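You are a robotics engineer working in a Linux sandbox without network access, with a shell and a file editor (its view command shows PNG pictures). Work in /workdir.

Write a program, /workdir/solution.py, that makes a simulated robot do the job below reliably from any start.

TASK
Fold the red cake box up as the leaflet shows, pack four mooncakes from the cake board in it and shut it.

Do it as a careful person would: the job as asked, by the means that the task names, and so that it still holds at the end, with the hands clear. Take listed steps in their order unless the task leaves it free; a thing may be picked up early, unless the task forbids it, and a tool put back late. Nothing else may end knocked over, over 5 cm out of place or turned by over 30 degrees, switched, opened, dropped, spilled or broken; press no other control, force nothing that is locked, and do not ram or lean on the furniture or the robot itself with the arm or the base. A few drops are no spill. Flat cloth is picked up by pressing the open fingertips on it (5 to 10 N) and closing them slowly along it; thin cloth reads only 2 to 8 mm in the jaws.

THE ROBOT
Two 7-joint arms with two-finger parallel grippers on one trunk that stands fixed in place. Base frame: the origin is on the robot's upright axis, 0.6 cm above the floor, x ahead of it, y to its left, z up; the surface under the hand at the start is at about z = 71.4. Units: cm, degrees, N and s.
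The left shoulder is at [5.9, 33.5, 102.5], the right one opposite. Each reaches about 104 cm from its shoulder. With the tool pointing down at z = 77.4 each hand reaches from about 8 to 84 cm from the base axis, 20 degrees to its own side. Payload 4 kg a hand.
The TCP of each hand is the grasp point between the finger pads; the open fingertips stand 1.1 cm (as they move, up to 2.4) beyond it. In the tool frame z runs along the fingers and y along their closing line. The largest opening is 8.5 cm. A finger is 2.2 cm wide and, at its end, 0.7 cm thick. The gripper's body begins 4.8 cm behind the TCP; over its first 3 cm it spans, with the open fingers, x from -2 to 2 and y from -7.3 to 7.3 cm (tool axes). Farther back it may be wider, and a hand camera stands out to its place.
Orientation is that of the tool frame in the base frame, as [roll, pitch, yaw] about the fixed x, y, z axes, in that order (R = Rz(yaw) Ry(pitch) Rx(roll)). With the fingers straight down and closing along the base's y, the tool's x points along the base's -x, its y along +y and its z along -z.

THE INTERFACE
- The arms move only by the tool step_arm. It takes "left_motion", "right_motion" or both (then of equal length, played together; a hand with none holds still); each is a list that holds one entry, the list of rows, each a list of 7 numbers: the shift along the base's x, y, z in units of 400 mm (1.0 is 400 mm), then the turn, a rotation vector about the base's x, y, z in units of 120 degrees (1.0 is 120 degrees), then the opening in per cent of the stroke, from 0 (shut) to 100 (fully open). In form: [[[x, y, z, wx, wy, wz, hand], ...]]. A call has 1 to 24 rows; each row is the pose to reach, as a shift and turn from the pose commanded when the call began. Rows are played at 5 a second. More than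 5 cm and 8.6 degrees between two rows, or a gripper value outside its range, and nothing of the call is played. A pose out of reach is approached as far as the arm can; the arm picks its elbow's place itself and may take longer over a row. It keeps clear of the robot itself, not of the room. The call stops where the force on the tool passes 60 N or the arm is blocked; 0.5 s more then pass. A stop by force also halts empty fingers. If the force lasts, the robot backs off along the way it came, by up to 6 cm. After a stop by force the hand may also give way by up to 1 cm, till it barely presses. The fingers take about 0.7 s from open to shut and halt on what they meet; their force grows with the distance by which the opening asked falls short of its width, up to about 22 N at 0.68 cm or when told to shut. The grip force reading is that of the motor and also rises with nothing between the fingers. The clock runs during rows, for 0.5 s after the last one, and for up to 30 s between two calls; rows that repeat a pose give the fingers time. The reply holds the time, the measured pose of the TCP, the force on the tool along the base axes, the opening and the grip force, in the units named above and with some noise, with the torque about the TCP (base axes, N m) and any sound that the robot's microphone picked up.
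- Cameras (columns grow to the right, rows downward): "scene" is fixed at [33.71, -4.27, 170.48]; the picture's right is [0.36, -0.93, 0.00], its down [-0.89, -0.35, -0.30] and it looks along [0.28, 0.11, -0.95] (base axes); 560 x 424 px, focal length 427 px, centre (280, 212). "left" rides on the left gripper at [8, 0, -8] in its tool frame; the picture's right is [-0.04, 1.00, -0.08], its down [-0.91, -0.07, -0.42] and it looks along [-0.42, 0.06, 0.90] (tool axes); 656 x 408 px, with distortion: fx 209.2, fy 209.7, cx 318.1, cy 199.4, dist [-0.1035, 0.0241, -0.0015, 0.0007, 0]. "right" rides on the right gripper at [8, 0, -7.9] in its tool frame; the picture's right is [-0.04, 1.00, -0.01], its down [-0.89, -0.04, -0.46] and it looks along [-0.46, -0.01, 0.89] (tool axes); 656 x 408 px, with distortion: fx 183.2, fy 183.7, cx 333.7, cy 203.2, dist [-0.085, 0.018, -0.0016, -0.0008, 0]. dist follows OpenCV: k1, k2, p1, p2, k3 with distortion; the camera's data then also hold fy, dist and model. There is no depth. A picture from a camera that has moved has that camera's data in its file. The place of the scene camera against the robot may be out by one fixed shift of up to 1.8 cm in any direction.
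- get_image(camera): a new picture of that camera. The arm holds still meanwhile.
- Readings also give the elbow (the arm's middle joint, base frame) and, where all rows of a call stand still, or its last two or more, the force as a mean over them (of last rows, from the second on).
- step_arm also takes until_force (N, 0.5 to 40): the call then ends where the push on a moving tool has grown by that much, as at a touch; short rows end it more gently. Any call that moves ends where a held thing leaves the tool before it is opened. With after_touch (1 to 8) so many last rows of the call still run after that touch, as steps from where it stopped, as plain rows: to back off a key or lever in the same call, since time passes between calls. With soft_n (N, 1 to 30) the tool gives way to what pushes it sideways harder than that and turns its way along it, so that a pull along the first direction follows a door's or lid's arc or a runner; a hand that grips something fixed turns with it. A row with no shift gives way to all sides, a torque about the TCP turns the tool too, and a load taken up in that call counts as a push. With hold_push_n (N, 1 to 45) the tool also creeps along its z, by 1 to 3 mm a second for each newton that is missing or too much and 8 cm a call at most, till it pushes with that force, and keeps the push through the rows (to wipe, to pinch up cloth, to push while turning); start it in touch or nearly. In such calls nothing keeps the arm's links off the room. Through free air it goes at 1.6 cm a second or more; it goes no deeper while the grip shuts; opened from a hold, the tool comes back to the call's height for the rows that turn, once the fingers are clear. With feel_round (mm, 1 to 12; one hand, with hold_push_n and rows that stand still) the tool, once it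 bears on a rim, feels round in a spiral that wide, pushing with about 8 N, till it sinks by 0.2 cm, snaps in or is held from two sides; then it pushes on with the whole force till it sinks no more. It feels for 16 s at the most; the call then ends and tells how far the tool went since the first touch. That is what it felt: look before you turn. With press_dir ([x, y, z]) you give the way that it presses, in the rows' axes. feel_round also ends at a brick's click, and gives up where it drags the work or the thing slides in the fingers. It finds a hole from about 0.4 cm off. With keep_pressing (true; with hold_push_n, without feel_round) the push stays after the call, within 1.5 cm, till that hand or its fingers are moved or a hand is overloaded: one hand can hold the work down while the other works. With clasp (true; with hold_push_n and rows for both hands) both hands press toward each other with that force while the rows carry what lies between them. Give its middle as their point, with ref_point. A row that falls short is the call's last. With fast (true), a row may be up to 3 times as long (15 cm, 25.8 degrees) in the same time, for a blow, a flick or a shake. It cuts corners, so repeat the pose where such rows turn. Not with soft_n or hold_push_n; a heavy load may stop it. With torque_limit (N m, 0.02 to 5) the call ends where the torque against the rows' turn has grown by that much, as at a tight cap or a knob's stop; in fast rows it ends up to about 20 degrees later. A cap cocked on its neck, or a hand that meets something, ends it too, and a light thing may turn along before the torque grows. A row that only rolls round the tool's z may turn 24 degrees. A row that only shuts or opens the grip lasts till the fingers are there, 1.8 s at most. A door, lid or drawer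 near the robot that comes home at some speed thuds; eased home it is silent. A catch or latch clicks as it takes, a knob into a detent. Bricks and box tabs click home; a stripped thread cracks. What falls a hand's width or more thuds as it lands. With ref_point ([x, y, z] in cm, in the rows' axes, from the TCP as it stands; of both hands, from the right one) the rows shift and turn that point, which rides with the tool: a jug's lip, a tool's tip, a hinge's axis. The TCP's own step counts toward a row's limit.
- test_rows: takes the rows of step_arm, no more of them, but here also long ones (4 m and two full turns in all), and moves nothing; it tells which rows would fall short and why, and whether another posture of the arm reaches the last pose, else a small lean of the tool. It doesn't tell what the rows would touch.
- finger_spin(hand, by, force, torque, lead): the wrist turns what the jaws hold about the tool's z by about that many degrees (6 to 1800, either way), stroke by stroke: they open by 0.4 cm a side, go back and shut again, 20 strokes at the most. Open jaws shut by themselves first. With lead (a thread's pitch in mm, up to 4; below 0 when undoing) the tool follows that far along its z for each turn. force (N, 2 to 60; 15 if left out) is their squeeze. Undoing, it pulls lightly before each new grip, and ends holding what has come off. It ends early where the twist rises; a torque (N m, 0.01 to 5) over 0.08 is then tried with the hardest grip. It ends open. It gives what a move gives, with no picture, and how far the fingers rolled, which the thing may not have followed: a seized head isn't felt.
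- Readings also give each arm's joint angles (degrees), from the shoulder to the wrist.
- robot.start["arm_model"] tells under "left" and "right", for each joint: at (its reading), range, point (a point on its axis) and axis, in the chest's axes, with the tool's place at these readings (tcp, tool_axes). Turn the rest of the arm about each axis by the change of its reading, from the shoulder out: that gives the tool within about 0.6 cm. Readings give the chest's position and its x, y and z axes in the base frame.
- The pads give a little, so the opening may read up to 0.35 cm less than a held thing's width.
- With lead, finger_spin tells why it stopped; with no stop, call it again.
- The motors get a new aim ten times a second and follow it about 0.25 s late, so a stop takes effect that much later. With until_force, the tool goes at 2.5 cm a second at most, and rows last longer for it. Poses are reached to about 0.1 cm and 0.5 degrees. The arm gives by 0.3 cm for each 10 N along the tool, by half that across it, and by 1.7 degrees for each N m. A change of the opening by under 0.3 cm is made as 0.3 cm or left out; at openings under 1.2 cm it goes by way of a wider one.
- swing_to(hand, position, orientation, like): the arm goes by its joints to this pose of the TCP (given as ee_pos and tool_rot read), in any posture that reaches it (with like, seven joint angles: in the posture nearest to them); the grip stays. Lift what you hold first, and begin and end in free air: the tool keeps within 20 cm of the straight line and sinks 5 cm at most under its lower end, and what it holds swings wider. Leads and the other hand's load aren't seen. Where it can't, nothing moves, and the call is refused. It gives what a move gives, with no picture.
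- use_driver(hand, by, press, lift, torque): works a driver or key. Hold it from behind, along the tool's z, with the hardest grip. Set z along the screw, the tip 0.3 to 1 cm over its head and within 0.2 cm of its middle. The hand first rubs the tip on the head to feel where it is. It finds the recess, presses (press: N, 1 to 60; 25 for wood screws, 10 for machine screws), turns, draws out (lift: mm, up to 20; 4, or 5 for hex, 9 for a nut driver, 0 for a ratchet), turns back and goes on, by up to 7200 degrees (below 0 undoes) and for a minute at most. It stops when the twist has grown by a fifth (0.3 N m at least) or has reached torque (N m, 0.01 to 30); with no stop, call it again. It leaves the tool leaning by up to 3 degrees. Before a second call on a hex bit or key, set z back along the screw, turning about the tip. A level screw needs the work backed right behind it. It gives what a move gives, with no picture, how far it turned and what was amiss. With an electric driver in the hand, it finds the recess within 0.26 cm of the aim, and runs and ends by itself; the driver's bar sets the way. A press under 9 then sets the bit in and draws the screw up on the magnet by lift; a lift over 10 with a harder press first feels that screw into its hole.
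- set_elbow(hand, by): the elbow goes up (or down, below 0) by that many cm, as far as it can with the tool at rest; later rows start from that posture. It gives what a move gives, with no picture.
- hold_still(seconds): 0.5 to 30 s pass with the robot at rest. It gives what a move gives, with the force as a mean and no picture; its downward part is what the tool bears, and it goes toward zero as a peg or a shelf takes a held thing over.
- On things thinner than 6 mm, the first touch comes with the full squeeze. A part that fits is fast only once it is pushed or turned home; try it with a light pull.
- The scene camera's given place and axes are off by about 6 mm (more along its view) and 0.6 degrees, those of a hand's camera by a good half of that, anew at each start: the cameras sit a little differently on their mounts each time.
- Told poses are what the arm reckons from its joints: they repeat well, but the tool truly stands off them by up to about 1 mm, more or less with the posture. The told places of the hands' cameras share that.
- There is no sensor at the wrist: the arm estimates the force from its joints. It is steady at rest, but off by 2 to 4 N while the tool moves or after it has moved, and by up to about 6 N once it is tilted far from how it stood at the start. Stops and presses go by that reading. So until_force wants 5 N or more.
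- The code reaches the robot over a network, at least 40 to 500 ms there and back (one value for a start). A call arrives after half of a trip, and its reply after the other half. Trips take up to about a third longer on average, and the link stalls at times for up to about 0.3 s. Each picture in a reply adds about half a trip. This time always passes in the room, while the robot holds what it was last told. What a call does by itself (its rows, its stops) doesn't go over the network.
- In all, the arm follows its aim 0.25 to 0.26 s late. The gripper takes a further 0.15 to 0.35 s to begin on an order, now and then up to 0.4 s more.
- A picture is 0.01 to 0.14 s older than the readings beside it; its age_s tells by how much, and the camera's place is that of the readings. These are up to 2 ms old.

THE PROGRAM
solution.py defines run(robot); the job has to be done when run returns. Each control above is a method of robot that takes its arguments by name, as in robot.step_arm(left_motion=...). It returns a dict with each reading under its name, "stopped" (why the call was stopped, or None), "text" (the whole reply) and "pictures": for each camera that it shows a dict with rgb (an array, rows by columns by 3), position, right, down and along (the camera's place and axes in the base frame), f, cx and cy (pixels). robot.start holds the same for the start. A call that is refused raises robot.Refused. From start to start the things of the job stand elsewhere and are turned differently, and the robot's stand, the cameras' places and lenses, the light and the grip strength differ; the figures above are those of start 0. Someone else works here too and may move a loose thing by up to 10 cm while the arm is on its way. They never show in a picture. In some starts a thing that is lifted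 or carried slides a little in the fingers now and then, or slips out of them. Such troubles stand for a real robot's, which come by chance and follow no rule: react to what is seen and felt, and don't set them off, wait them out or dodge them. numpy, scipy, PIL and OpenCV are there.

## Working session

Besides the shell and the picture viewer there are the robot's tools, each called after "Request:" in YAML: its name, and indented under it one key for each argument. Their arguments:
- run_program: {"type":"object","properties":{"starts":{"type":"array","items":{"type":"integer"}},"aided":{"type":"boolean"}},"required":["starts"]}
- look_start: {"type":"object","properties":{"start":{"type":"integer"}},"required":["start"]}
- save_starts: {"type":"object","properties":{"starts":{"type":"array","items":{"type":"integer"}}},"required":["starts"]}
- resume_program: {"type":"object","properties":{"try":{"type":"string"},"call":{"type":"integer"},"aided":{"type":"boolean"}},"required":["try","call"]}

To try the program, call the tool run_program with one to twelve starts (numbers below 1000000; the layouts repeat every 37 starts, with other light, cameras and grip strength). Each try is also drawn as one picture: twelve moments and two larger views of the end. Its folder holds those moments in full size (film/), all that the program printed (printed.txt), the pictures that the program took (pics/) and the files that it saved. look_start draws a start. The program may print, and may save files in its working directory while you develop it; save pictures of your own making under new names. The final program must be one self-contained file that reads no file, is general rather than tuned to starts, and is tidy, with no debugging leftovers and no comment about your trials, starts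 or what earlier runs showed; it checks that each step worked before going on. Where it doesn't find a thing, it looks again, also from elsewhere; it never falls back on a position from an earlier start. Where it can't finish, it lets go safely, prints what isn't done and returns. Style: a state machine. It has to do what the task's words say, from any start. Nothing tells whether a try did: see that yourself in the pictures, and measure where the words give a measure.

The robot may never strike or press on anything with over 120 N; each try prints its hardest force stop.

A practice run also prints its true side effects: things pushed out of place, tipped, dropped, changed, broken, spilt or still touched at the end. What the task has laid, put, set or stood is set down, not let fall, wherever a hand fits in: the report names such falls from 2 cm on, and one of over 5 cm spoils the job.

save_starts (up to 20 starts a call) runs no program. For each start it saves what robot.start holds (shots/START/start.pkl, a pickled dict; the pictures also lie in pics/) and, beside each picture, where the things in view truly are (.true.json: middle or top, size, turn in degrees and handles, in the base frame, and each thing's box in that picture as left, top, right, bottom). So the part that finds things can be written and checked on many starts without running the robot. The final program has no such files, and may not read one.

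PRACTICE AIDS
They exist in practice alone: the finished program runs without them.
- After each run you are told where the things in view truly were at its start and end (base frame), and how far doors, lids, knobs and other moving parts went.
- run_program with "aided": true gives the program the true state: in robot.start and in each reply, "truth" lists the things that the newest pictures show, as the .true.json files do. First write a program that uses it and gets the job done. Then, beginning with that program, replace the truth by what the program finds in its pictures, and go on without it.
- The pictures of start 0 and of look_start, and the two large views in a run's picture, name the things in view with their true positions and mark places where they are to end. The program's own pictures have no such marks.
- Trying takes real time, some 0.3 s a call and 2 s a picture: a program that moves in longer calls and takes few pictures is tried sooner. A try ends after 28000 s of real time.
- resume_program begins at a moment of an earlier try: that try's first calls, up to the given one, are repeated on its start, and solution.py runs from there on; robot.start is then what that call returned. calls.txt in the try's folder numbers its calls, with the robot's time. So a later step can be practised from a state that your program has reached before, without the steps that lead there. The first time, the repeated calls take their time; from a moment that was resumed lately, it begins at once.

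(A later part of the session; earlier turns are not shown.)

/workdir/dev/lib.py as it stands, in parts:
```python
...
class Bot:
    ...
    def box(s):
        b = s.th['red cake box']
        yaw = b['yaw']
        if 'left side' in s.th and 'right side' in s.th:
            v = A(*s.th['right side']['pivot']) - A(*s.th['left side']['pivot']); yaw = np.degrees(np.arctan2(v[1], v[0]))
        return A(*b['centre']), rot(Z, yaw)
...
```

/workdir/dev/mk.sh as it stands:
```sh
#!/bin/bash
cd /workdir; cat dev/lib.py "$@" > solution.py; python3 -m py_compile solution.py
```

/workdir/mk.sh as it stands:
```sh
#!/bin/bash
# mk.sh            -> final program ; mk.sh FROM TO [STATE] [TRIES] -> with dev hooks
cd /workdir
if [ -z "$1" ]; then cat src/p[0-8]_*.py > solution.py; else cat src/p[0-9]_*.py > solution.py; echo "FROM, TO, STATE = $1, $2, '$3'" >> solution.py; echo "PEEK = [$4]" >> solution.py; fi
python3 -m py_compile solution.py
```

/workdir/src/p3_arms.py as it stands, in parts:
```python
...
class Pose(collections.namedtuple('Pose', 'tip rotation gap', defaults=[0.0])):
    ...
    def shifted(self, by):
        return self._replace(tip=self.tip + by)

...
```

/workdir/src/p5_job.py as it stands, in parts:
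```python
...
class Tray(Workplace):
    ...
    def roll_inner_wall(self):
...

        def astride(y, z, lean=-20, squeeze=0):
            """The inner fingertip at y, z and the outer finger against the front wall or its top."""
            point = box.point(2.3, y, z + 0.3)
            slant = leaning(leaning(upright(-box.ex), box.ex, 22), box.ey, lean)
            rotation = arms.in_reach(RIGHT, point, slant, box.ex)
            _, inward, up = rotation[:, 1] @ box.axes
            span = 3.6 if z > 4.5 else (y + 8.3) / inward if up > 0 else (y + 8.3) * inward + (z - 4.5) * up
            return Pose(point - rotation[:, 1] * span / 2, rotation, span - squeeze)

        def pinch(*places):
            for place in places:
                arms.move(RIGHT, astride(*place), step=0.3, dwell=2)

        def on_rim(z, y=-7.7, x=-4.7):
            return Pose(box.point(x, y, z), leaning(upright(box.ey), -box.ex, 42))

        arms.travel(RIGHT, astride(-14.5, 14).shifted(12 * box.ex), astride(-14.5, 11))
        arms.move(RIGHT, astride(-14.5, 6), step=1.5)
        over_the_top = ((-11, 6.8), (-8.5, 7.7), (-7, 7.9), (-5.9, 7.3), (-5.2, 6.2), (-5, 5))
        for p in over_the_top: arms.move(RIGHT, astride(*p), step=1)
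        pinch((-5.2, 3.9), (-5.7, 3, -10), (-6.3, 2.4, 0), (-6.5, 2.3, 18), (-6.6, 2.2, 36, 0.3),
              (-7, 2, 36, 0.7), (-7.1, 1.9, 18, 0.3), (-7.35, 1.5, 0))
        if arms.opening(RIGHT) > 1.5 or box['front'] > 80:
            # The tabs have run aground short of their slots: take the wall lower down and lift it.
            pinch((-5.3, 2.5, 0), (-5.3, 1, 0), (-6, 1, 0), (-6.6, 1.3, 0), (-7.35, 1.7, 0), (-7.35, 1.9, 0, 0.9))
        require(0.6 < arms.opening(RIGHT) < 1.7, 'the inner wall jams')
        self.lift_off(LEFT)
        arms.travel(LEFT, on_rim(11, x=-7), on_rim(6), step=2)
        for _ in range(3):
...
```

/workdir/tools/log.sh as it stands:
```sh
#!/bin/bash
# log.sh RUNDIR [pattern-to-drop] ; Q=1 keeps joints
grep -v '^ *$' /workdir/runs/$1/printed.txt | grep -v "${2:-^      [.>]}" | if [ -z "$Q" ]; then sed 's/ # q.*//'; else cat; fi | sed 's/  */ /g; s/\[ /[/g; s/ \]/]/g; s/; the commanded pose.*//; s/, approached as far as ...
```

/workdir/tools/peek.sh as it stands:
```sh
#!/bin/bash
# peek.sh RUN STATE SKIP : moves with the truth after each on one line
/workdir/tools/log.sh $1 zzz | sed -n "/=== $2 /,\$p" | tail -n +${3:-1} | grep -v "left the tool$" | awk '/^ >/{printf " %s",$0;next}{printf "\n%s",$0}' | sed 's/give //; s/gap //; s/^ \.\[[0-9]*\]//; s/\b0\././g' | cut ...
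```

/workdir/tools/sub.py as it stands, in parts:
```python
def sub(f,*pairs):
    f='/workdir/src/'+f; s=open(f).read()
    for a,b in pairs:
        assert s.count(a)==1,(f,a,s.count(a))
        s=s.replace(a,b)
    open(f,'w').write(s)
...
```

```bash
cd /workdir && cat src/p1_vision.py src/p1_x_cakes.py src/p2_table.py
```

```text
# ------------------------------------------------------------------------------------ vision

class View:
    """A hand camera's picture. mount is the camera's shift and turn against its told place."""

    def __init__(self, picture, mount):
        self.rgb = np.asarray(picture['rgb'], np.float32)
        self.told = vec(*picture['position']), vec(*(picture[k] for k in ('right', 'down', 'along')))
        self.focal = vec(picture['f'], picture['fy'])
        self.centre = vec(picture['cx'], picture['cy'])
        self.dist = vec(*picture['dist'])
        self.set_mount(mount)
        red, green, blue = np.log(cv2.GaussianBlur(self.rgb, (0, 0), 0.7) + 6).transpose(2, 0, 1)
        self.chroma = np.stack([red - green, blue - green], -1)
        self.redness = self.chroma @ np.float32([1, 0.25])
        self.dark = np.maximum(red, green) < np.percentile(red, 80) - 0.85
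        self.set_red_level(0.65)

    def set_mount(self, mount):
        position, axes = self.told
        self.eye = position + mount[:3] @ axes
        self.axes = Rotation.from_rotvec(np.radians(mount[3:])).as_matrix() @ axes

    def set_red_level(self, level):
        """Score each pixel: 1 for the box's red, 0 for a gripper's black, -1 for all else."""
        self.red_level = level
        self.score = np.where(self.redness > level, 1, np.where(self.dark, 0, -1)).astype(np.float32)

    def project(self, points):
        local = (points - self.eye) @ self.axes.T
        x, y = np.moveaxis(local[..., :2] / np.maximum(local[..., 2:], 0.5), -1, 0).clip(-3, 3)
        k1, k2, p1, p2, k3 = self.dist
        r2 = x * x + y * y
        gain = 1 + r2 * (k1 + r2 * (k2 + r2 * k3))
        bent = [x * gain + 2 * p1 * x * y + p2 * (r2 + 2 * x * x),
                y * gain + 2 * p2 * x * y + p1 * (r2 + 2 * y * y)]
        return np.stack(bent, -1) * self.focal + self.centre

    def aimed_at(self, height):
        """Where the camera's axis comes down to this height."""
        return self.eye + self.axes[2] * (height - self.eye[2]) / self.axes[2, 2]

    def colours(self, image, points, outside=np.nan):
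        """What an image of several channels holds where these points of the room appear."""
        pixels = self.project(points)
        return np.stack([sample(c, pixels, outside) for c in np.moveaxis(image, -1, 0)], -1)

    def silhouette(self, box):
        mask = np.zeros(self.score.shape, np.uint8)
        for rim in box.rims(self.eye)[0]:
            cv2.fillPoly(mask, [np.round(self.project(rim) * 8).astype(np.int32)], 1, shift=3)
        return mask.astype(np.float32)

    def outline(self, box):
        """The model's rim points that lie on its silhouette: index, pixel and outward normal."""
        points, directions = map(np.vstack, box.rims(self.eye))
        pixels = self.project(points)
        normals = unit(self.project(points + 0.05 * directions) - pixels + 1e-9)[:, ::-1] * (1, -1)
        steps = vec(-8, -2.5, 2.5, 8)[:, None, None]
        covered = sample(self.silhouette(box), pixels + steps * normals, np.nan)
        step = covered[:2].mean(0) - covered[2:].mean(0)
        index = np.flatnonzero(abs(step) > 0.8)
        return index, pixels[index], normals[index] * np.sign(step[index, None])

    def match_edges(self, box, span):
        """Pair the model's outline with the nearest red edges, up to span pixels away.

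        Gives index, edge pixel and normal of each pair, and how many points lie in plain sight.
        """
        index, pixels, normals = self.outline(box)
        steps = np.arange(-span - 3, span + 4.0)
        lines = pixels[:, None] + steps[:, None] * normals[:, None]
        over = sample(self.redness, lines, np.nan) - self.red_level
        dark = sample(self.dark.astype(np.float32), lines, 1) > 0.5
        crossing = ((over[:, :-5] > 0) & (over[:, 2:-3] > 0) & (over[:, 3:-2] <= 0)
                    & (over[:, 5:] <= 0) & ~dark[:, 5:])
        at = np.where(crossing, abs(steps[2:-3] + 0.5), np.inf).argmin(1) + 2
        rows = np.flatnonzero(crossing.any(1))
        inner, outer = over[rows, at[rows]], over[rows, at[rows] + 1]
        offset = steps[at[rows]] + inner / (inner - outer)
        in_sight = np.count_nonzero(~dark[:, span + 6] | crossing.any(1))
        return index[rows], pixels[rows] + offset[:, None] * normals[rows], normals[rows], in_sight

    def misfit(self, box, match):
        index, edges, normals, _ = match
        pixels = self.project(np.vstack(box.rims(self.eye)[0])[index])
        return ((pixels - edges) * normals).sum(1)

    def agreement(self, box):
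        """The share of the model's visible outline that lies on a red edge of the picture."""
        match = self.match_edges(box, 4)
        return np.count_nonzero(abs(self.misfit(box, match)) < 3) / max(match[3], 25)


def sample(image, pixels, outside=0.0, order=1):
    return ndimage.map_coordinates(image, [pixels[..., 1], pixels[..., 0]], order=order, cval=outside)


def search_pose(view, box, shift, twist, step):
    """Try poses within shift and twist of the box's; keep the one that best covers the red."""
    rims, directions = box.rims(view.eye)
    inside = np.vstack([(0.6 * rim + 0.4 * rim.mean(0))[::5] for rim in rims])
    points = np.vstack(rims)[::2]
    across = unit(np.cross(np.vstack(directions)[::2], points - view.eye)) * step
    beside = np.vstack([points + across, points - across])
    beside = beside[sample(view.silhouette(box), view.project(beside), 1) == 0]
    local = (np.vstack([inside, beside]) - box.origin) @ box.axes
    weights = np.r_[np.ones(len(inside)), -np.ones(len(beside))]
    shifts = np.arange(-shift, shift + 0.01, step)
    best, best_score = box.pose, -np.inf
    for yaw in np.arange(-twist, twist + 0.01, 4 * step):
        poses = box.pose + lattice(shifts, shifts, [yaw]).reshape(-1, 3)
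        heights = np.broadcast_to(local[:, 2:] + box['z'], (len(poses), len(local), 1))
        pixels = view.project(np.concatenate([placed(local, poses), heights], -1))
        scores = sample(view.score, pixels, order=0) @ weights
        if scores.max() > best_score:
            best, best_score = poses[scores.argmax()], scores.max()
    return box.moved_to(best)


def search_folds(views, box, ranges):
    """Try the fold angles in ranges (crease -> angles); keep those that best cover the red."""
    def merit(angles):
        surprise = sum(abs(angle - box[name]) for name, angle in zip(ranges, angles))
        guess = box.changed(zip(ranges, angles))
        return sum((view.silhouette(guess) * view.score).sum() for view in views) - 2 * surprise

    return box.changed(zip(ranges, max(itertools.product(*ranges.values()), key=merit)))


def refine(views, box, doubts, mount=None, spans=(14, 8, 4, 3)):
    """Fit the values named in doubts (name -> how far off it may be) to the red edges.

    With a mount given, the camera's mount is fitted too. Gives the box and the mount.
    """
    prior = vec(*(box[name] for name in doubts))
    sigma = vec(*doubts.values())
    if mount is not None:
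        prior, sigma = np.r_[prior, mount], np.r_[sigma, np.full(6, 0.5)]

    def unpack(offsets):
        values = prior + offsets * sigma
        if mount is not None:
            for view in views:
                view.set_mount(values[len(doubts):])
        return box.changed(zip(doubts, values))

    def residuals(offsets, matches):
        guess = unpack(offsets)
        return np.concatenate([v.misfit(guess, m) for v, m in zip(views, matches)])

    offsets = np.zeros(len(prior))
    for span in spans:
        matches = [view.match_edges(unpack(offsets), span) for view in views]
        errors = residuals(offsets, matches)
        slopes = np.array([residuals(offsets + 1e-3 * d, matches) - errors
                           for d in np.eye(len(prior))]) * 1e3
        step = np.zeros(len(prior))
        for scale in np.geomspace(span, span / 4, 6):
            weighted = slopes / (1 + ((errors + step @ slopes) / scale) ** 2) / (3 * span)
            step = -np.linalg.solve(weighted @ slopes.T + np.eye(len(prior)), weighted @ errors + offsets)
        offsets += step
    return unpack(offsets), (prior + offsets * sigma)[len(doubts):]


POSE_DOUBT = {'x': 3, 'y': 3, 'yaw': 10}


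def learn_red_level(view, box):
    """The redness that parts the flat blank from the table round it."""
    mask = view.silhouette(box) > 0
    card = ndimage.binary_erosion(mask, iterations=5) & ~view.dark
    table = ndimage.binary_dilation(mask, iterations=20) & ~mask & ~view.dark
    if not (card.any() and table.any()):
        return view.red_level
    return (np.median(view.redness[card]) + np.median(view.redness[table])) / 2


def find_blank(view, table_z):
    """Search the whole table under this camera for the flat blank."""
    lit = view.redness[~view.dark]
    view.set_red_level((np.median(lit) + np.percentile(lit, 97)) / 2)
    middle = view.aimed_at(table_z)
    across = np.degrees(np.arctan2(view.axes[0, 1], view.axes[0, 0])) + 90
    box = search_pose(view, Box(x=middle[0], y=middle[1], z=table_z, yaw=across), 34, 180, 2)
    box = search_pose(view, box, 2, 8, 1)
    view.set_red_level(learn_red_level(view, box))
    box = refine([view], box, {**POSE_DOUBT, 'z': 2})[0]
    return box.changed({'yaw': wrap(box['yaw'] + 90) - 90})


CAKE_RADIUS, CAKE_HEIGHT, BOARD = 2.5, 2.6, 1.2
ROUND = polar(np.arange(0, 360, 15)).T
Cake = collections.namedtuple('Cake', 'foot radius')
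Patch = collections.namedtuple('Patch', 'place colour surroundings')


def spot_cakes(view, height, colour=None):
    """Find round patches of a cake's size at this height, the clearest first.

    With no colour given, a patch has to be golden brown against something pale.
    """
    span = np.arange(-36, 36, 0.4)
    cells = lattice(span, span, [0])[:, :, 0] + view.aimed_at(height)
    chroma = view.colours(view.chroma, cells)

    def ring(radius):
        return np.array([np.roll(chroma, step, (0, 1)) for step in np.round(ROUND * radius / 0.4).astype(int)])

    def unlike(a, b):
        return np.clip(np.linalg.norm(a - b, axis=-1) / 0.2 - 0.5, 0, 1)

    inner, outer = ring(1.6), ring(3.7)
    own = np.median(inner, 0)
    score = unlike(outer, own).mean(0) - unlike(inner, own).mean(0) / 3
    score -= ndimage.uniform_filter(1 - abs(sample(view.score, view.project(cells), order=0)), 18) / 2
    if colour is None:
        redder, bluer = np.moveaxis(own - outer, -1, 0)
        pale = np.clip(np.minimum(redder, -2 * bluer - redder) / 0.2, 0, 1).mean(0)
        score -= np.maximum(0.8 - pale, 0) / 2
    else:
        score -= np.maximum(np.linalg.norm(own - colour, axis=-1) - 0.12, 0)
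    score, found = np.nan_to_num(score), []
    while score.max() > 0.8:
        i, j = np.unravel_index(score.argmax(), score.shape)
        near = np.linalg.norm(cells - cells[i, j], axis=-1) < 4
        found.append(Patch(cells[near & (score > score[i, j] - 0.1)].mean(0), own[i, j], outer[:, i, j]))
        score[near] = 0
    return found


def measure_cake(view, foot):
    """Fit an upright cylinder to the outline of the cake that stands at about this place."""
    radius, steps = CAKE_RADIUS, np.arange(-1.2, 1.21, 0.05)
    spokes = np.column_stack([polar(np.arange(0, 360, 5)).T, np.zeros(72)])
    terms = np.column_stack([spokes[:, :2], np.ones(72)])
    for _ in range(3):
        rim = foot + radius * spokes
        rim[:, 2] += CAKE_HEIGHT * (((rim - view.eye) * spokes).sum(1) > 0)
        chroma = view.colours(view.chroma, rim[:, None] + steps[:, None] * spokes[:, None], 0)
        slope = np.linalg.norm(ndimage.gaussian_filter(chroma, (1, 2, 0), order=(0, 1, 0)), axis=-1)
        offsets, weights = steps[(slope / (1 + steps ** 2)).argmax(1)], slope.max(1) / slope.max()
        shift = optimize.least_squares(lambda p: weights * (terms @ p - offsets), np.zeros(3),
                                       loss='soft_l1', f_scale=0.05).x
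        foot, radius = foot + vec(*shift[:2], 0), radius + shift[2]
    return Cake(foot, radius)


# --------------------------------------------------------------------------------- the table

# What a stretch of the work asks of the box's place, as points of the box frame: where there
# must be table underneath, where it must be bare, and where each arm's wrist has to get to.
Needs = collections.namedtuple('Needs', 'support room wrists')
FOR_WALLS = Needs([(-14, -4), (14, -4), (0, -10)],
                  [(17, -14), (18, -7), (18, 0), (18, 7), (17, 14), (-18, 0)],
                  {LEFT: [(-8, 13)], RIGHT: [(8, 13)]})
FOR_FRONT = Needs([(0, -20.5), (-8, -9), (8, -9)],
                  [(13, -10), (11, -19)],
                  {LEFT: [(-10, 12)], RIGHT: [(0, -8), (0, -19), (14, 8)]})
FOR_LID = Needs([(-8, -11), (8, -11)],
                [(15, 0), (18, 10), (22, 16), (22, 22), (16, 26), (-16, 26), (-26, 25)],
                {LEFT: [(-15, 20)], RIGHT: [(15, 20)]})
FOR_PACKING = Needs([(-8, -11), (8, -11)], [(14, -4), (14, 4), (-26, 24)], {LEFT: [(-15, 20)], RIGHT: [(-8, 6)]})
BLANK_OUTLINE = along_outline([(7.5, -17.4), (12, -13), (12, 12), (10.7, 26), (5.6, 31.2), (-5.6, 31.2),
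                               (-10.7, 26), (-12, 12), (-12, -13), (-7.5, -17.4)], 2.5)[0]
FOOTPRINT = np.vstack([BLANK_OUTLINE, lattice([-5, 5], np.arange(-9, 25, 8)).reshape(-1, 2)])


class TableMap:
    """The room that the table offers, in cells of 1 cm: its bare top and its front edge."""

    CORNER = vec(5, -55)
    CELLS = lattice(np.arange(120), np.arange(145)) + CORNER

    def __init__(self, views, box):
        points = np.dstack([self.CELLS, np.full(self.CELLS.shape[:2], box['z'])])
        blank = self.paint([placed(BLANK_OUTLINE, box.pose)[0]])
        away = ndimage.distance_transform_edt(~blank)
        votes = np.zeros(blank.shape)
        for view in views:
            colour = view.colours(np.dstack([view.chroma, view.score]), points)
            chroma, seen = colour[..., :2], abs(colour[..., 2]) > 0.5
            ring = seen & (away > 1) & (away < 6)
            if ring.sum() > 50:
                wood = np.median(chroma[ring], 0) / (np.median(chroma[ring], 0) ** 2).sum()
                wooden = (chroma @ wood > 0.65) & (abs(chroma @ (wood[::-1] * (1, -1))) < 0.3)
                votes += seen * np.where(wooden, 1, -0.9)
        labels, _ = ndimage.label(ndimage.binary_opening((votes > 0) | (away <= 1), iterations=3))
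        bare = labels == np.median(labels[blank])
        self.edge = self.front_edge(bare, votes < 0)
        free = ndimage.binary_opening(bare | (self.depth(self.CELLS) < 3), iterations=5)
        self.clearance = ndimage.distance_transform_edt(free) - ndimage.distance_transform_edt(~free)

    def paint(self, polygons):
        mask = np.zeros(self.CELLS.shape[:2], np.uint8)
        for polygon in polygons:
            cv2.fillPoly(mask, [np.round(polygon - self.CORNER).astype(np.int32)[:, ::-1]], 1)
        return mask > 0

    def front_edge(self, bare, other):
        """The straight line (normal and distance) along which the bare top is seen to begin."""
        rows, columns = bare.argmax(0), np.arange(bare.shape[1])
        starts = np.column_stack([rows, columns])[(rows > 2) & other[rows - 2, columns]] + self.CORNER
        if len(starts) < 20:
            raise Setback("the table's front edge is not in sight")
        normals = polar(np.arange(-50, 51)).T
        distances = normals @ starts.T
        support = (abs(distances[:, :, None] - distances[:, None]) < 0.8).sum(2)
        i, j = np.unravel_index(support.argmax(), support.shape)
        return normals[i], distances[i, j]

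    def depth(self, points):
        """How far points lie behind the table's front edge."""
        return points @ self.edge[0] - self.edge[1]

    def room(self, points):
        """How far points lie from anything that stands on or beside the table."""
        return sample(self.clearance, (points - self.CORNER)[..., ::-1])

    def crowding(self, points, poses):
        return (np.maximum(2.5 - self.room(placed(points, poses)), 0) ** 2).sum(1)

    def awkwardness(self, poses, needs, shoulders):
        """How badly each pose of the box suits these needs."""
        poses = np.atleast_2d(poses)
        cost = (((poses - (48, 10, -88)) / (14, 20, 12)) ** 2).sum(1) + np.maximum(46 - poses[:, 0], 0) ** 2
        cost += 10 * (np.maximum(-self.depth(placed(needs.support, poses)), 0) ** 2).sum(1)
        cost += 4 * (self.crowding(needs.room, poses) + self.crowding(FOOTPRINT, poses))
        for hand, wrists in needs.wrists.items():
            places = placed(wrists, poses)
            stretch = np.linalg.norm(places - shoulders[hand][:2], axis=-1) - REACH + 2
            crossing = SIGN[hand] * places[..., 1] - 20
            cost += (np.maximum(stretch, 0) ** 2 / 20 + np.maximum(crossing, 0) ** 2 / 3).sum(1)
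        return cost

    def best_pose(self, needs, shoulders):
        """The pose that suits the first of the needs, and the later ones as far as it can."""
        poses = lattice(np.arange(40, 75), np.arange(-4, 36), np.arange(-110, -54, 3)).reshape(-1, 3)
        first, *later = (self.awkwardness(poses, n, shoulders) for n in needs)
        return poses[np.argmin(first + sum(np.minimum(c, c.min() + 4) for c in later))]

    def route(self, start, goal):
        """Poses by which the box slides from start to goal, on the table and clear of things."""
        cell = vec(2, 2, 5)
        low, high = np.minimum(start, goal) - 8 * cell, np.maximum(start, goal) + 8 * cell
        grid = lattice(*map(np.arange, low, high, cell))
        poses = grid.reshape(-1, 3)
        toll = (1 + 3 * self.crowding(FOOTPRINT, poses)
                + np.maximum(-self.depth(placed(BLANK_OUTLINE, poses)), 0).mean(1) / 2
                + 3 * np.maximum(10 - self.depth(poses[:, :2]), 0) ** 2
                + np.maximum(abs(poses[:, 0] - 54) - 16, 0) ** 2)
        nodes = np.arange(len(poses)).reshape(grid.shape[:3])
        steps = lattice(*[(-1, 0, 1)] * 3).reshape(-1, 3).astype(int)
        heads = np.array([np.roll(nodes, step, (0, 1, 2))[1:-1, 1:-1, 1:-1].ravel() for step in steps])
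        tails = np.broadcast_to(nodes[1:-1, 1:-1, 1:-1].ravel(), heads.shape)
        lengths = np.linalg.norm(steps, axis=1)[:, None] * toll[heads]
        graph = sparse.csr_matrix((lengths.ravel(), (tails.ravel(), heads.ravel())), (len(poses),) * 2)
        node, last = (np.linalg.norm((poses - p) / cell, axis=1).argmin() for p in (start, goal))
        onward = csgraph.dijkstra(graph, indices=last, return_predecessors=True)[1]
        path = [start]
        while node != last:
            node = onward[node]
            path.append(poses[node])
        return [*ndimage.uniform_filter1d(vec(*path, goal), 3, axis=0)[1:-2], goal]
```

View /workdir/v/a.png

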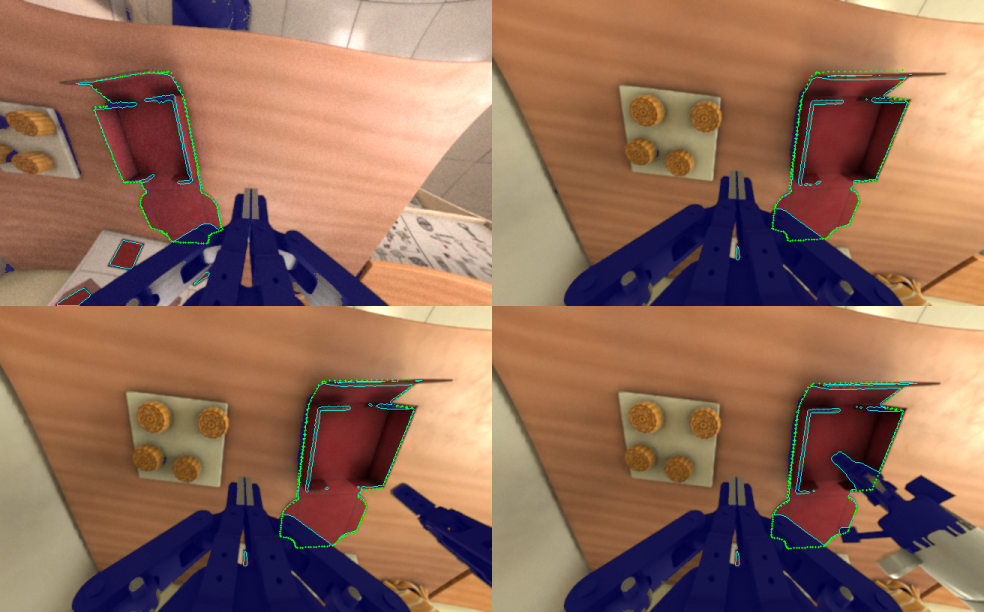

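```bash
cd /workdir && cat > /tmp/e.py <<'EOF'
exec(open('/workdir/tools/sub.py').read())
sub('src/p5_job.py',
 ("def astride(y, z, lean=-20, squeeze=0):", "def astride(y, z, lean=-30, squeeze=0):"),
 ("span = 3.6 if z > 4.5 else", "span = 4.4 if z > 5 else"),
 ("""        over_the_top = ((-11, 6.8), (-8.5, 7.7), (-7, 7.9), (-5.9, 7.3), (-5.2, 6.2), (-5, 5))
""", """        over_the_top = ((-11, 6.8), (-8.5, 7.7), (-7, 7.9), (-6, 7.2), (-5.6, 6.2), (-5.2, 5.4))
"""),
 ("pinch((-5.2, 3.9), (-5.7, 3, -10),", "pinch((-5, 4.8, -25), (-5.2, 3.9, -20), (-5.7, 3, -10),"))
EOF
cat tools/sub.py; python3 /tmp/e.py && ./mk.sh 0 0 "062_start11:12:12,062_start12:12:12,058_start2:12:12" 12,20
```

```text
def sub(f,*pairs):
    f='/workdir/src/'+f; s=open(f).read()
    for a,b in pairs:
        assert s.count(a)==1,(f,a,s.count(a))
        s=s.replace(a,b)
    open(f,'w').write(s)
def between(f,a,b,new):
    f='/workdir/src/'+f; s=open(f).read(); i=s.index(a); j=s.index(b,i+1) if b else len(s)
    open(f,'w').write(s[:i]+new+s[j:])Traceback (most recent call last):
  File "/tmp/e.py", line 2, in <module>
    sub('src/p5_job.py',
    ~~~^^^^^^^^^^^^^^^^^
     ("def astride(y, z, lean=-20, squeeze=0):", "def astride(y, z, lean=-30, squeeze=0):"),
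     ^^^^^^^^^^^^^^^^^^^^^^^^^^^^^^^^^^^^^^^^^^^^^^^^^^^^^^^^^^^^^^^^^^^^^^^^^^^^^^^^^^^^^^^
    ...<3 lines>...
    """),
    ^^^^^
     ("pinch((-5.2, 3.9), (-5.7, 3, -10),", "pinch((-5, 4.8, -25), (-5.2, 3.9, -20), (-5.7, 3, -10),"))
     ^^^^^^^^^^^^^^^^^^^^^^^^^^^^^^^^^^^^^^^^^^^^^^^^^^^^^^^^^^^^^^^^^^^^^^^^^^^^^^^^^^^^^^^^^^^^^^^^^^
  File "<string>", line 2, in sub
FileNotFoundError: [Errno 2] No such file or directory: '/workdir/src/src/p5_job.py'
```

```bash
cd /workdir && sed -i "s#'src/p5_job.py'#'p5_job.py'#" /tmp/e.py && python3 /tmp/e.py && ./mk.sh 0 0 "062_start11:12:12,062_start12:12:12,058_start2:12:12" 12,20
```

```text
(no output)
```

Request:
resume_program:
  try: "062_start12"
  call: 197
  aided: true

```text
start 12: the program ran to its end; ended at 397 s after 11 calls; force stops 0; side effects: cake box is still touched; picture: runs/065_start12/film.png
truly, at the start (base frame, cm): red cake box middle [57.6, 6.1, 72.7], turned -15.0 degrees; mooncake middle [47.4, -28.0, 75.0], turned -114.0 degrees; red cake box inside top [57.7, 6.3, 72.8], turned -15.0 degrees; mooncake middle [47.7, -18.0, 75.0], turned -52.0 degrees; mooncake middle [56.9, -23.0, 75.0], turned 100.0 degrees; mooncake middle [55.1, -30.3, 75.0], turned -92.0 degrees; cake board middle [52.7, -25.0, 73.1], turned -93.0 degrees; red cake box left side middle [48.1, 8.6, 72.7], turned to 0.0 degrees (shut 90.0, open 0.0); red cake box left front ear middle [45.5, -1.6, 72.7], turned to -0.0 degrees (shut 90.0, open 0.0); red cake box front wall middle [55.0, -3.9, 72.7], turned to -0.0 degrees (shut 90.0, open 0.0); red cake box wall top middle [54.4, -6.3, 72.7], turned to -0.0 degrees (shut 90.0, open 0.0); red cake box left back ear middle [50.8, 18.5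, 72.7], turned to 0.0 degrees (shut 90.0, open 0.0); red cake box inner wall middle [53.8, -8.7, 72.7], turned to 0.0 degrees (shut 90.0, open 0.0); red cake box back wall middle [60.2, 16.1, 72.7], turned to -0.0 degrees (shut 90.0, open 0.0); red cake box right side middle [67.1, 3.6, 72.7], turned to 0.0 degrees (shut 90.0, open 0.0); red cake box right front ear middle [64.5, -6.5, 72.7], turned to -0.0 degrees (shut 90.0, open 0.0)
truly, at the end (base frame, cm): red cake box middle [50.8, 6.8, 72.7], turned -83.0 degrees; mooncake middle [47.4, -28.0, 75.0], turned -114.0 degrees; red cake box inside top [51.0, 6.8, 72.8], turned -83.0 degrees; mooncake middle [47.7, -18.0, 75.0], turned -52.0 degrees; mooncake middle [56.9, -23.0, 75.0], turned 100.0 degrees; mooncake middle [55.1, -30.3, 75.0], turned -92.0 degrees; red cake box left back ear middle [58.2, 13.2, 75.1], turned to 83.9 degrees (shut 90.0, open 0.0); red cake box left side middle [49.9, 14.6, 74.9], turned to 84.7 degrees (shut 90.0, open 0.0); red cake box back wall middle [61.1, 8.1, 72.7], turned to 0.1 degrees (shut 90.0, open 0.0); red cake box right back ear middle [59.2, 2.5, 74.9], turned to 90.5 degrees (shut 90.0, open 0.0); red cake box right side middle [51.8, -0.9, 74.9], turned to 88.0 degrees (shut 90.0, open 0.0); red cake box left front ear middle [42.4, 10.9, 75.1], turned to 89.0 degrees (shut 90.0, open 0.0); red cake box front wall middle [41.2, 5.6, 74.2], turned to 45.1 degrees (shut 90.0, open 0.0); red cake box right front ear middle [43.7, 0.9, 74.9], turned to 90.7 degrees (shut 90.0, open 0.0); red cake box wall top middle [39.5, 5.4, 76.0], turned to 7.9 degrees (shut 90.0, open 0.0); red cake box inner wall middle [39.5, 5.4, 78.4], turned to 40.6 degrees (shut 90.0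, open 0.0)
truly, parts that move: red cake box left side turns from 90 (shut) to 0 (open) degrees: 0 at the start, 0 to 84.7 on the way, 84.7 at the end; red cake box left front ear turns from 90 (shut) to 0 (open) degrees: -0 at the start, -0 to 89 on the way, 89 at the end; red cake box front wall turns from 90 (shut) to 0 (open) degrees: -0 at the start, -0 to 45.2 on the way, 45.1 at the end; red cake box wall top turns from 90 (shut) to 0 (open) degrees: -0 at the start, -0 to 7.9 on the way, 7.9 at the end; red cake box left back ear turns from 90 (shut) to 0 (open) degrees: 0 at the start, 0 to 89.9 on the way, 83.9 at the end; red cake box inner wall turns from 90 (shut) to 0 (open) degrees: 0 at the start, 0 to 40.6 on the way, 40.6 at the end; red cake box back wall turns from 90 (shut) to 0 (open) degrees: -0 at the start, -0 to 0.1 on the way, 0.1 at the end; red cake box right side turns from 90 (shut) to 0 (open) degrees: 0 at the start, 0 to 88.1 on the way, 88 at the end
```

Request:
resume_program:
  try: "062_start11"
  call: 270
  aided: true

```text
start 11: the program ran to its end; ended at 644 s after 68 calls; force stops 0; side effects: none; picture: runs/066_start11/film.png
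truly, at the start (base frame, cm): red cake box middle [53.3, 16.3, 72.3], turned -91.0 degrees; mooncake middle [64.0, -17.1, 74.5], turned -116.0 degrees; red cake box inside top [53.5, 16.3, 72.5], turned -91.0 degrees; mooncake middle [65.9, -2.5, 74.5], turned 49.0 degrees; mooncake middle [58.3, -6.7, 74.5], turned 165.0 degrees; mooncake middle [70.2, -9.5, 74.5], turned 50.0 degrees; red cake box front wall middle [43.0, 16.5, 72.3], turned to -0.0 degrees (shut 90.0, open 0.0); red cake box right side middle [53.2, 6.5, 72.3], turned to 0.0 degrees (shut 90.0, open 0.0); red cake box left side middle [53.5, 26.2, 72.3], turned to 0.0 degrees (shut 90.0, open 0.0); red cake box wall top middle [40.5, 16.5, 72.3], turned to -0.0 degrees (shut 90.0, open 0.0); red cake box back wall middle [63.7, 16.2, 72.3], turned to -0.0 degrees (shut 90.0, open 0.0); red cake box right front ear middle [42.7, 6.7, 72.3], turned to -0.0 degrees (shut 90.0, open 0.0); red cake box left front ear middle [43.0, 26.3, 72.3], turned to -0.0 degrees (shut 90.0, open 0.0); red cake box inner wall middle [38.1, 16.6, 72.3], turned to 0.0 degrees (shut 90.0, open 0.0); red cake box right back ear middle [63.5, 6.4, 72.3], turned to 0.0 degrees (shut 90.0, open 0.0); red cake box left back ear middle [63.7, 26.0, 72.3], turned to 0.0 degrees (shut 90.0, open 0.0)
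truly, at the end (base frame, cm): red cake box middle [54.9, 15.8, 72.3], turned -89.0 degrees; mooncake middle [64.0, -17.1, 74.5], turned -116.0 degrees; red cake box inside top [55.0, 15.8, 72.5], turned -89.0 degrees; mooncake middle [65.9, -2.5, 74.5], turned 49.0 degrees; mooncake middle [58.3, -6.7, 74.5], turned 165.0 degrees; mooncake middle [70.2, -9.5, 74.5], turned 50.0 degrees; red cake box left side middle [54.8, 23.4, 74.5], turned to 89.2 degrees (shut 90.0, open 0.0); red cake box right side middle [54.9, 8.1, 74.5], turned to 89.2 degrees (shut 90.0, open 0.0); cake board middle [64.3, -9.6, 72.7], turned 121.0 degrees; red cake box left front ear middle [47.0, 20.6, 74.5], turned to 89.5 degrees (shut 90.0, open 0.0); red cake box left back ear middle [62.6, 21.1, 74.5], turned to 90.1 degrees (shut 90.0, open 0.0); red cake box right back ear middle [62.7, 10.6, 74.5], turned to 90.2 degrees (shut 90.0, open 0.0); red cake box wall top middle [47.0, 15.7, 76.6], turned to 87.8 degrees (shut 90.0, open 0.0); red cake box inner wall middle [47.4, 15.7, 74.5], turned to 91.3 degrees (shut 90.0, open 0.0); red cake box front wall middle [46.7, 15.7, 74.5], turned to 89.3 degrees (shut 90.0, open 0.0); red cake box back wall middle [65.2, 15.9, 72.3], turned to -0.0 degrees (shut 90.0, open 0.0)
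truly, parts that move: red cake box front wall turns from 90 (shut) to 0 (open) degrees: -0 at the start, -0 to 90.6 on the way, 89.3 at the end; red cake box right side turns from 90 (shut) to 0 (open) degrees: 0 at the start, 0 to 89.2 on the way, 89.2 at the end; red cake box left side turns from 90 (shut) to 0 (open) degrees: 0 at the start, 0 to 89.2 on the way, 89.2 at the end; red cake box wall top turns from 90 (shut) to 0 (open) degrees: -0 at the start, -0 to 89.4 on the way, 87.8 at the end; red cake box back wall turns from 90 (shut) to 0 (open) degrees: -0 at the start, -0 to -0 on the way, -0 at the end; red cake box right front ear turns from 90 (shut) to 0 (open) degrees: -0 at the start, -0 to 91.2 on the way, 90 at the end; red cake box left front ear turns from 90 (shut) to 0 (open) degrees: -0 at the start, -0 to 90 on the way, 89.5 at the end; red cake box inner wall turns from 90 (shut) to 0 (open) degrees: 0 at the start, 0 to 129.9 on the way, 91.3 at the end
```

Request:
resume_program:
  try: "058_start2"
  call: 208
  aided: true

```text
start 2: the program ran to its end; ended at 469 s after 65 calls; force stops 0; side effects: none; picture: runs/067_start2/film.png
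truly, at the start (base frame, cm): red cake box middle [50.6, 17.8, 72.5], turned -81.0 degrees; mooncake middle [62.1, -9.0, 74.9], turned -99.0 degrees; red cake box inside top [50.7, 17.9, 72.6], turned -81.0 degrees; mooncake middle [54.9, -10.9, 74.9], turned -44.0 degrees; mooncake middle [66.7, -15.9, 74.9], turned -87.0 degrees; mooncake middle [60.3, -18.2, 74.9], turned -10.0 degrees; red cake box left side middle [49.0, 27.5, 72.5], turned to 0.0 degrees (shut 90.0, open 0.0); red cake box back wall middle [60.7, 19.5, 72.5], turned to -0.0 degrees (shut 90.0, open 0.0); red cake box front wall middle [40.4, 16.2, 72.5], turned to -0.0 degrees (shut 90.0, open 0.0); red cake box left back ear middle [59.1, 29.2, 72.5], turned to 0.0 degrees (shut 90.0, open 0.0); red cake box right side middle [52.1, 8.2, 72.5], turned to 0.0 degrees (shut 90.0, open 0.0); red cake box left front ear middle [38.6, 25.8, 72.5], turned to -0.0 degrees (shut 90.0, open 0.0); red cake box wall top middle [37.9, 15.8, 72.5], turned to -0.0 degrees (shut 90.0, open 0.0); red cake box inner wall middle [35.5, 15.4, 72.5], turned to 0.0 degrees (shut 90.0, open 0.0); cake board middle [60.1, -13.5, 72.9], turned -56.0 degrees; red cake box right back ear middle [62.3, 9.8, 72.5], turned to 0.0 degrees (shut 90.0, open 0.0)
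truly, at the end (base frame, cm): red cake box middle [51.2, 17.7, 72.5], turned -81.0 degrees; mooncake middle [62.1, -9.0, 74.9], turned -99.0 degrees; red cake box inside top [51.3, 17.7, 72.6], turned -81.0 degrees; mooncake middle [54.9, -10.9, 74.9], turned -44.0 degrees; mooncake middle [66.7, -15.9, 74.9], turned -87.0 degrees; mooncake middle [60.3, -18.2, 74.9], turned -10.0 degrees; red cake box left side middle [50.0, 25.3, 74.7], turned to 89.8 degrees (shut 90.0, open 0.0); red cake box right side middle [52.3, 10.1, 74.7], turned to 89.6 degrees (shut 90.0, open 0.0); red cake box left back ear middle [58.1, 24.0, 74.6], turned to 91.0 degrees (shut 90.0, open 0.0); cake board middle [60.1, -13.5, 72.9], turned -56.0 degrees; red cake box wall top middle [43.4, 16.5, 76.8], turned to 91.7 degrees (shut 90.0, open 0.0); red cake box right back ear middle [59.7, 13.7, 74.7], turned to 90.0 degrees (shut 90.0, open 0.0); red cake box inner wall middle [43.8, 16.6, 74.6], turned to 87.3 degrees (shut 90.0, open 0.0); red cake box front wall middle [43.1, 16.4, 74.7], turned to 89.3 degrees (shut 90.0, open 0.0); red cake box left lid wing middle [70.0, 29.5, 72.5], turned to 0.0 degrees (shut 90.0, open 0.0); red cake box back wall middle [61.4, 19.2, 72.5], turned to -0.1 degrees (shut 90.0, open 0.0)
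truly, parts that move: red cake box left side turns from 90 (shut) to 0 (open) degrees: 0 at the start, 0 to 89.8 on the way, 89.8 at the end; red cake box back wall turns from 90 (shut) to 0 (open) degrees: -0 at the start, -0.1 to -0 on the way, -0.1 at the end; red cake box front wall turns from 90 (shut) to 0 (open) degrees: -0 at the start, -0 to 90.6 on the way, 89.3 at the end; red cake box left back ear turns from 90 (shut) to 0 (open) degrees: 0 at the start, 0 to 91 on the way, 91 at the end; red cake box right side turns from 90 (shut) to 0 (open) degrees: 0 at the start, 0 to 89.6 on the way, 89.6 at the end; red cake box left front ear turns from 90 (shut) to 0 (open) degrees: -0 at the start, -0 to 91.7 on the way, 89.5 at the end; red cake box wall top turns from 90 (shut) to 0 (open) degrees: -0 at the start, -0 to 93.4 on the way, 91.7 at the end; red cake box inner wall turns from 90 (shut) to 0 (open) degrees: 0 at the start, 0 to 129.8 on the way, 87.3 at the end
```

```bash
cd /workdir && Q=1 W=250 tools/log.sh 065_start12 zzz | tail -8; echo; tools/peek.sh 066_start11 12 10 | head -24; echo; tools/peek.sh 067_start2 12 10 | head -24
```

```text
 [208] !! right hand out of reach: row 1 (row 1: joint 4 at its end; short by 0.8 cm and 5.0 degrees)
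 .[208] r [14.6 -15.8 13.4] give [0. 0. 0.] gap 4.45 0.0 # q [-5 20 -40 145 -11 -14 90] el [20 -35 142]
 if actions[state]() != AGAIN:
 ~~~~~~~~~~~~~~^^
 File "solution.py", line 1574, in g
 if i in PEEK: raise RuntimeError(traceback.format_exc().split('\n')[-2]) from None
 ^^^^^^^^^^^^^^^^^^^^^^^^^^^^^^^^^^^^^^^^^^^^^^^^^^^^^^^^^^^^^^^^^^^^
RuntimeError: <run_path>.OutOfReach: a pose is out of reach


 r [2.5 -16.4 10.3] [.16 . .08] 4.35 .0
 r [2.5 -16.4 5.2] [.2 .05 .02] 4.35 .1  > [-. -. -.4] 
 r [2.4 -12.9 6.1] [.13 . .06] 4.35 .0  > [-. . -.2] fr=68
 r [2.4 -10.4 7.] [.14 -.02 .09] 4.35 .1  > [-. . -.2] fr=84
 r [2.4 -8.9 7.2] [.08 .01 .06] 4.35 .1  > [-. . -.2] fr=91 in=23 ri=7
 r [2.4 -7.9 6.5] [.1 -.02 .13] 4.35 .0  > [-. . -.2] in=34 ri=13
 r [2.4 -7.3 5.7] [.11 .16 .34] 4.4 1.0  > [-. . -.2] in=44 ri=18
 r [2.4 -7. 4.9] [.11 .14 .34] 4.4 1.5  > [-. . -.2] in=56 ri=20
 r [2.4 -6.7 4.5] [.09 -.09 .17] 3.64 .2  > [-. . -.2] in=70
 r [2.4 -6.7 3.8] [.07 .03 .14] 3.23 1.2  > [-. .2 -.1] in=91
 r [2.3 -7. 3.1] [. -. .08] 2.65 .8  > [. .2 .1] fr=89 in=114 ri=18
 r [2.3 -7.2 2.8] [.02 .13 .09] 2.09 1.3  > [. .2 .1] in=128 LS=87
 r [2.4 -7.3 3.] [.06 .32 .03] 2.48 3.2  > [. .2 .1] in=130 ri=20
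 r [2.4 -7.5 3.2] [.13 .19 -.1] 2.6 6.3  > [. .1 -.1] fr=91 ri=30
 r [2.4 -7.7 3.3] [.1 .32 .3] 2.04 9.4  > [-. .1 -.2] in=126 LS=88 RS=88 ri=41
 r [2.4 -7.8 2.4] [.08 .2 -.08] 1.88 6.1  > [. .2 -.6] in=124 ri=47
 r [2.2 -7.7 1.8] [-.04 .13 .] .99 3.8  > [-. .2 -1.] in=120 ri=58
 l [-1.4 1.2 .7] [-.01 .02 -.18] .0 35.1  > [-. .1 -.2] 
 l [-1.4 1.2 11.9] [-.03 . -.14] .0 34.4
 l [-4.6 -7.8 5.8] [.05 -.06 -.17] .0 34.7  > [-. .1 -.2] 
 l [-4.8 -7.6 6.] [-.08 .09 -.02] .0 34.6  > [-. .1 -.4] 
 [322] !! heard: click, click
 l [-4.7 -7.2 5.] [-.02 .01 .7] .0 34.4  > [. .2 -.6] in=101 ri=80


 r [2.3 -16.4 10.3] [.01 -.02 .06] 4.45 .1
 r [2.3 -16.4 5.3] [.01 -.02 .1] 4.45 .0  > [. -. -.6] 
 r [2.2 -13.1 6.] [-.08 -.15 -.04] 4.45 .1  > [. -. -.6] fr=68
 r [2.3 -10.5 6.9] [-.04 -.12 .02] 4.45 .0  > [. -. -.6] fr=84
 r [2.2 -9. 7.2] [-.07 -.12 .06] 4.45 .0  > [.1 -. -.6] fr=91 in=23 ri=7
 r [2.3 -8.1 6.4] [-.04 -.16 .03] 4.47 .3  > [.1 -. -.6] in=35 ri=14
 r [2.3 -7.5 5.7] [-.03 . .28] 4.47 1.4  > [.1 -. -.8] in=44 ri=20
 r [2.3 -7.1 4.9] [-.02 -.02 .31] 4.47 .8  > [.1 -. -.8] in=50 ri=29
 r [2.3 -6.8 4.5] [-.04 -.16 .2] 3.55 2.5  > [.1 -. -.8] in=61 RFE=91 ri=32
 r [2.2 -6.9 3.9] [-.07 -.11 .31] 3.27 1.8  > [.1 -. -.8] in=72 ri=37
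 r [2.2 -7. 3.2] [-.07 .01 .14] 2.75 2.2  > [.1 -. -.8] in=98 ri=35
 r [2.3 -7.3 2.9] [-.01 -.03 .17] 2.08 2.9  > [.1 -. -.8] in=117 RFE=90
 r [2.3 -7.6 3.] [.05 .05 .03] 2.45 1.0  > [.1 -. -.9] in=126 LFE=90 ri=30
 r [2.4 -7.7 3.3] [.05 .04 .04] 2.55 4.0  > [.1 . -.9] in=130
 r [2.4 -7.8 3.4] [.06 .24 .35] 2.25 11.8  > [.1 . -.9] ri=38
 r [2.2 -7.8 3.] [-.1 .19 .48] 1.85 5.5  > [.1 . -.9] in=127
 r [2.1 -7.7 2.4] [-.16 .14 .56] 1.27 8.5  > [.1 . -1.] in=126 ri=44
 l [-1.2 1.6 .7] [.02 .04 -.22] .0 25.8  > [.1 . -1.] ri=47
 l [-1.3 1.7 11.8] [-.02 .05 -.17] .0 25.1
 l [-4.7 -7.7 5.8] [.02 -. -.17] .0 25.9  > [.1 . -1.] in=122 ri=52
 l [-4.7 -7.1 5.] [.01 .07 .82] .0 25.9  > [.1 . -1.] in=95 ri=85
 l [-4.7 -7.1 4.9] [.01 .06 1.59] .0 25.8  > [.1 . -1.] in=90 ri=91
 l [-4.7 -7.1 4.9] [.01 .06 1.69] .0 25.5  > [.1 . -1.] 
```

```bash
cd /workdir && cat > /tmp/e.py <<'EOF'
exec(open('/workdir/tools/sub.py').read())
sub('p5_job.py',
 ("def astride(y, z, lean=-30, squeeze=0):", "def astride(y, z, lean, squeeze=0):"),
 ("astride(-14.5, 14).shifted(12 * box.ex), astride(-14.5, 11))", "astride(-14.5, 14, -10).shifted(12 * box.ex), astride(-14.5, 11, -20))"),
 ("astride(-14.5, 6), step=1.5)", "astride(-14.5, 6, -20), step=1.5)"),
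 ("""        over_the_top = ((-11, 6.8), (-8.5, 7.7), (-7, 7.9), (-6, 7.2), (-5.6, 6.2), (-5.2, 5.4))
""", """        over_the_top = ((-11, 6.8, -20), (-8.5, 7.7, -25), (-7, 7.9, -30),
                        (-6, 7.2, -30), (-5.6, 6.2, -30), (-5.2, 5.4, -30))
"""))
EOF
python3 /tmp/e.py && ./mk.sh 0 0 "062_start11:12:12,062_start12:12:12,058_start2:12:12" 12,20
```

```text
(no output)
```

Request:
resume_program:
  try: "062_start12"
  call: 197
  aided: true

```text
start 12: the program ran to its end; ended at 434 s after 57 calls; force stops 0; side effects: cake box is still touched; cake box inner is still touched; picture: runs/068_start12/film.png
truly, at the start (base frame, cm): red cake box middle [57.6, 6.1, 72.7], turned -15.0 degrees; mooncake middle [47.4, -28.0, 75.0], turned -114.0 degrees; red cake box inside top [57.7, 6.3, 72.8], turned -15.0 degrees; mooncake middle [47.7, -18.0, 75.0], turned -52.0 degrees; mooncake middle [56.9, -23.0, 75.0], turned 100.0 degrees; mooncake middle [55.1, -30.3, 75.0], turned -92.0 degrees; cake board middle [52.7, -25.0, 73.1], turned -93.0 degrees; red cake box left side middle [48.1, 8.6, 72.7], turned to 0.0 degrees (shut 90.0, open 0.0); red cake box left front ear middle [45.5, -1.6, 72.7], turned to -0.0 degrees (shut 90.0, open 0.0); red cake box front wall middle [55.0, -3.9, 72.7], turned to -0.0 degrees (shut 90.0, open 0.0); red cake box wall top middle [54.4, -6.3, 72.7], turned to -0.0 degrees (shut 90.0, open 0.0); red cake box left back ear middle [50.8, 18.5, 72.7], turned to 0.0 degrees (shut 90.0, open 0.0); red cake box inner wall middle [53.8, -8.7, 72.7], turned to 0.0 degrees (shut 90.0, open 0.0); red cake box back wall middle [60.2, 16.1, 72.7], turned to -0.0 degrees (shut 90.0, open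 0.0); red cake box right side middle [67.1, 3.6, 72.7], turned to 0.0 degrees (shut 90.0, open 0.0); red cake box right front ear middle [64.5, -6.5, 72.7], turned to -0.0 degrees (shut 90.0, open 0.0)
truly, at the end (base frame, cm): red cake box middle [51.0, 6.5, 72.7], turned -83.0 degrees; mooncake middle [47.4, -28.0, 75.0], turned -114.0 degrees; red cake box inside top [51.1, 6.6, 72.8], turned -83.0 degrees; mooncake middle [47.7, -18.0, 75.0], turned -52.0 degrees; mooncake middle [56.9, -23.0, 75.0], turned 100.0 degrees; mooncake middle [55.1, -30.3, 75.0], turned -92.0 degrees; red cake box right front ear middle [43.7, 0.6, 74.8], turned to 87.2 degrees (shut 90.0, open 0.0); red cake box inner wall middle [42.1, 5.4, 76.9], turned to 109.1 degrees (shut 90.0, open 0.0); red cake box front wall middle [41.5, 5.4, 74.4], turned to 52.0 degrees (shut 90.0, open 0.0); red cake box wall top middle [40.1, 5.2, 76.4], turned to 14.2 degrees (shut 90.0, open 0.0); red cake box left side middle [50.0, 14.1, 74.9], turned to 90.0 degrees (shut 90.0, open 0.0); red cake box left back ear middle [58.3, 12.7, 74.8], turned to 84.4 degrees (shut 90.0, open 0.0); red cake box left front ear middle [42.5, 10.5, 74.8], turned to 87.1 degrees (shut 90.0, open 0.0); red cake box back wall middle [61.2, 7.8, 72.7], turned to 0.0 degrees (shut 90.0, open 0.0); red cake box right back ear middle [59.4, 2.3, 74.8], turned to 90.5 degrees (shut 90.0, open 0.0); red cake box right side middle [51.9, -1.0, 74.9], turned to 90.0 degrees (shut 90.0, open 0.0)
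truly, parts that move: red cake box left side turns from 90 (shut) to 0 (open) degrees: 0 at the start, 0 to 91.1 on the way, 90 at the end; red cake box left front ear turns from 90 (shut) to 0 (open) degrees: -0 at the start, -0 to 95.2 on the way, 87.1 at the end; red cake box front wall turns from 90 (shut) to 0 (open) degrees: -0 at the start, -0 to 76 on the way, 52 at the end; red cake box wall top turns from 90 (shut) to 0 (open) degrees: -0 at the start, -0 to 16.9 on the way, 14.2 at the end; red cake box left back ear turns from 90 (shut) to 0 (open) degrees: 0 at the start, 0 to 89.9 on the way, 84.4 at the end; red cake box inner wall turns from 90 (shut) to 0 (open) degrees: 0 at the start, 0 to 109.1 on the way, 109.1 at the end; red cake box back wall turns from 90 (shut) to 0 (open) degrees: -0 at the start, -0 to -0 on the way, 0 at the end; red cake box right side turns from 90 (shut) to 0 (open) degrees: 0 at the start, 0 to 91 on the way, 90 at the end
```

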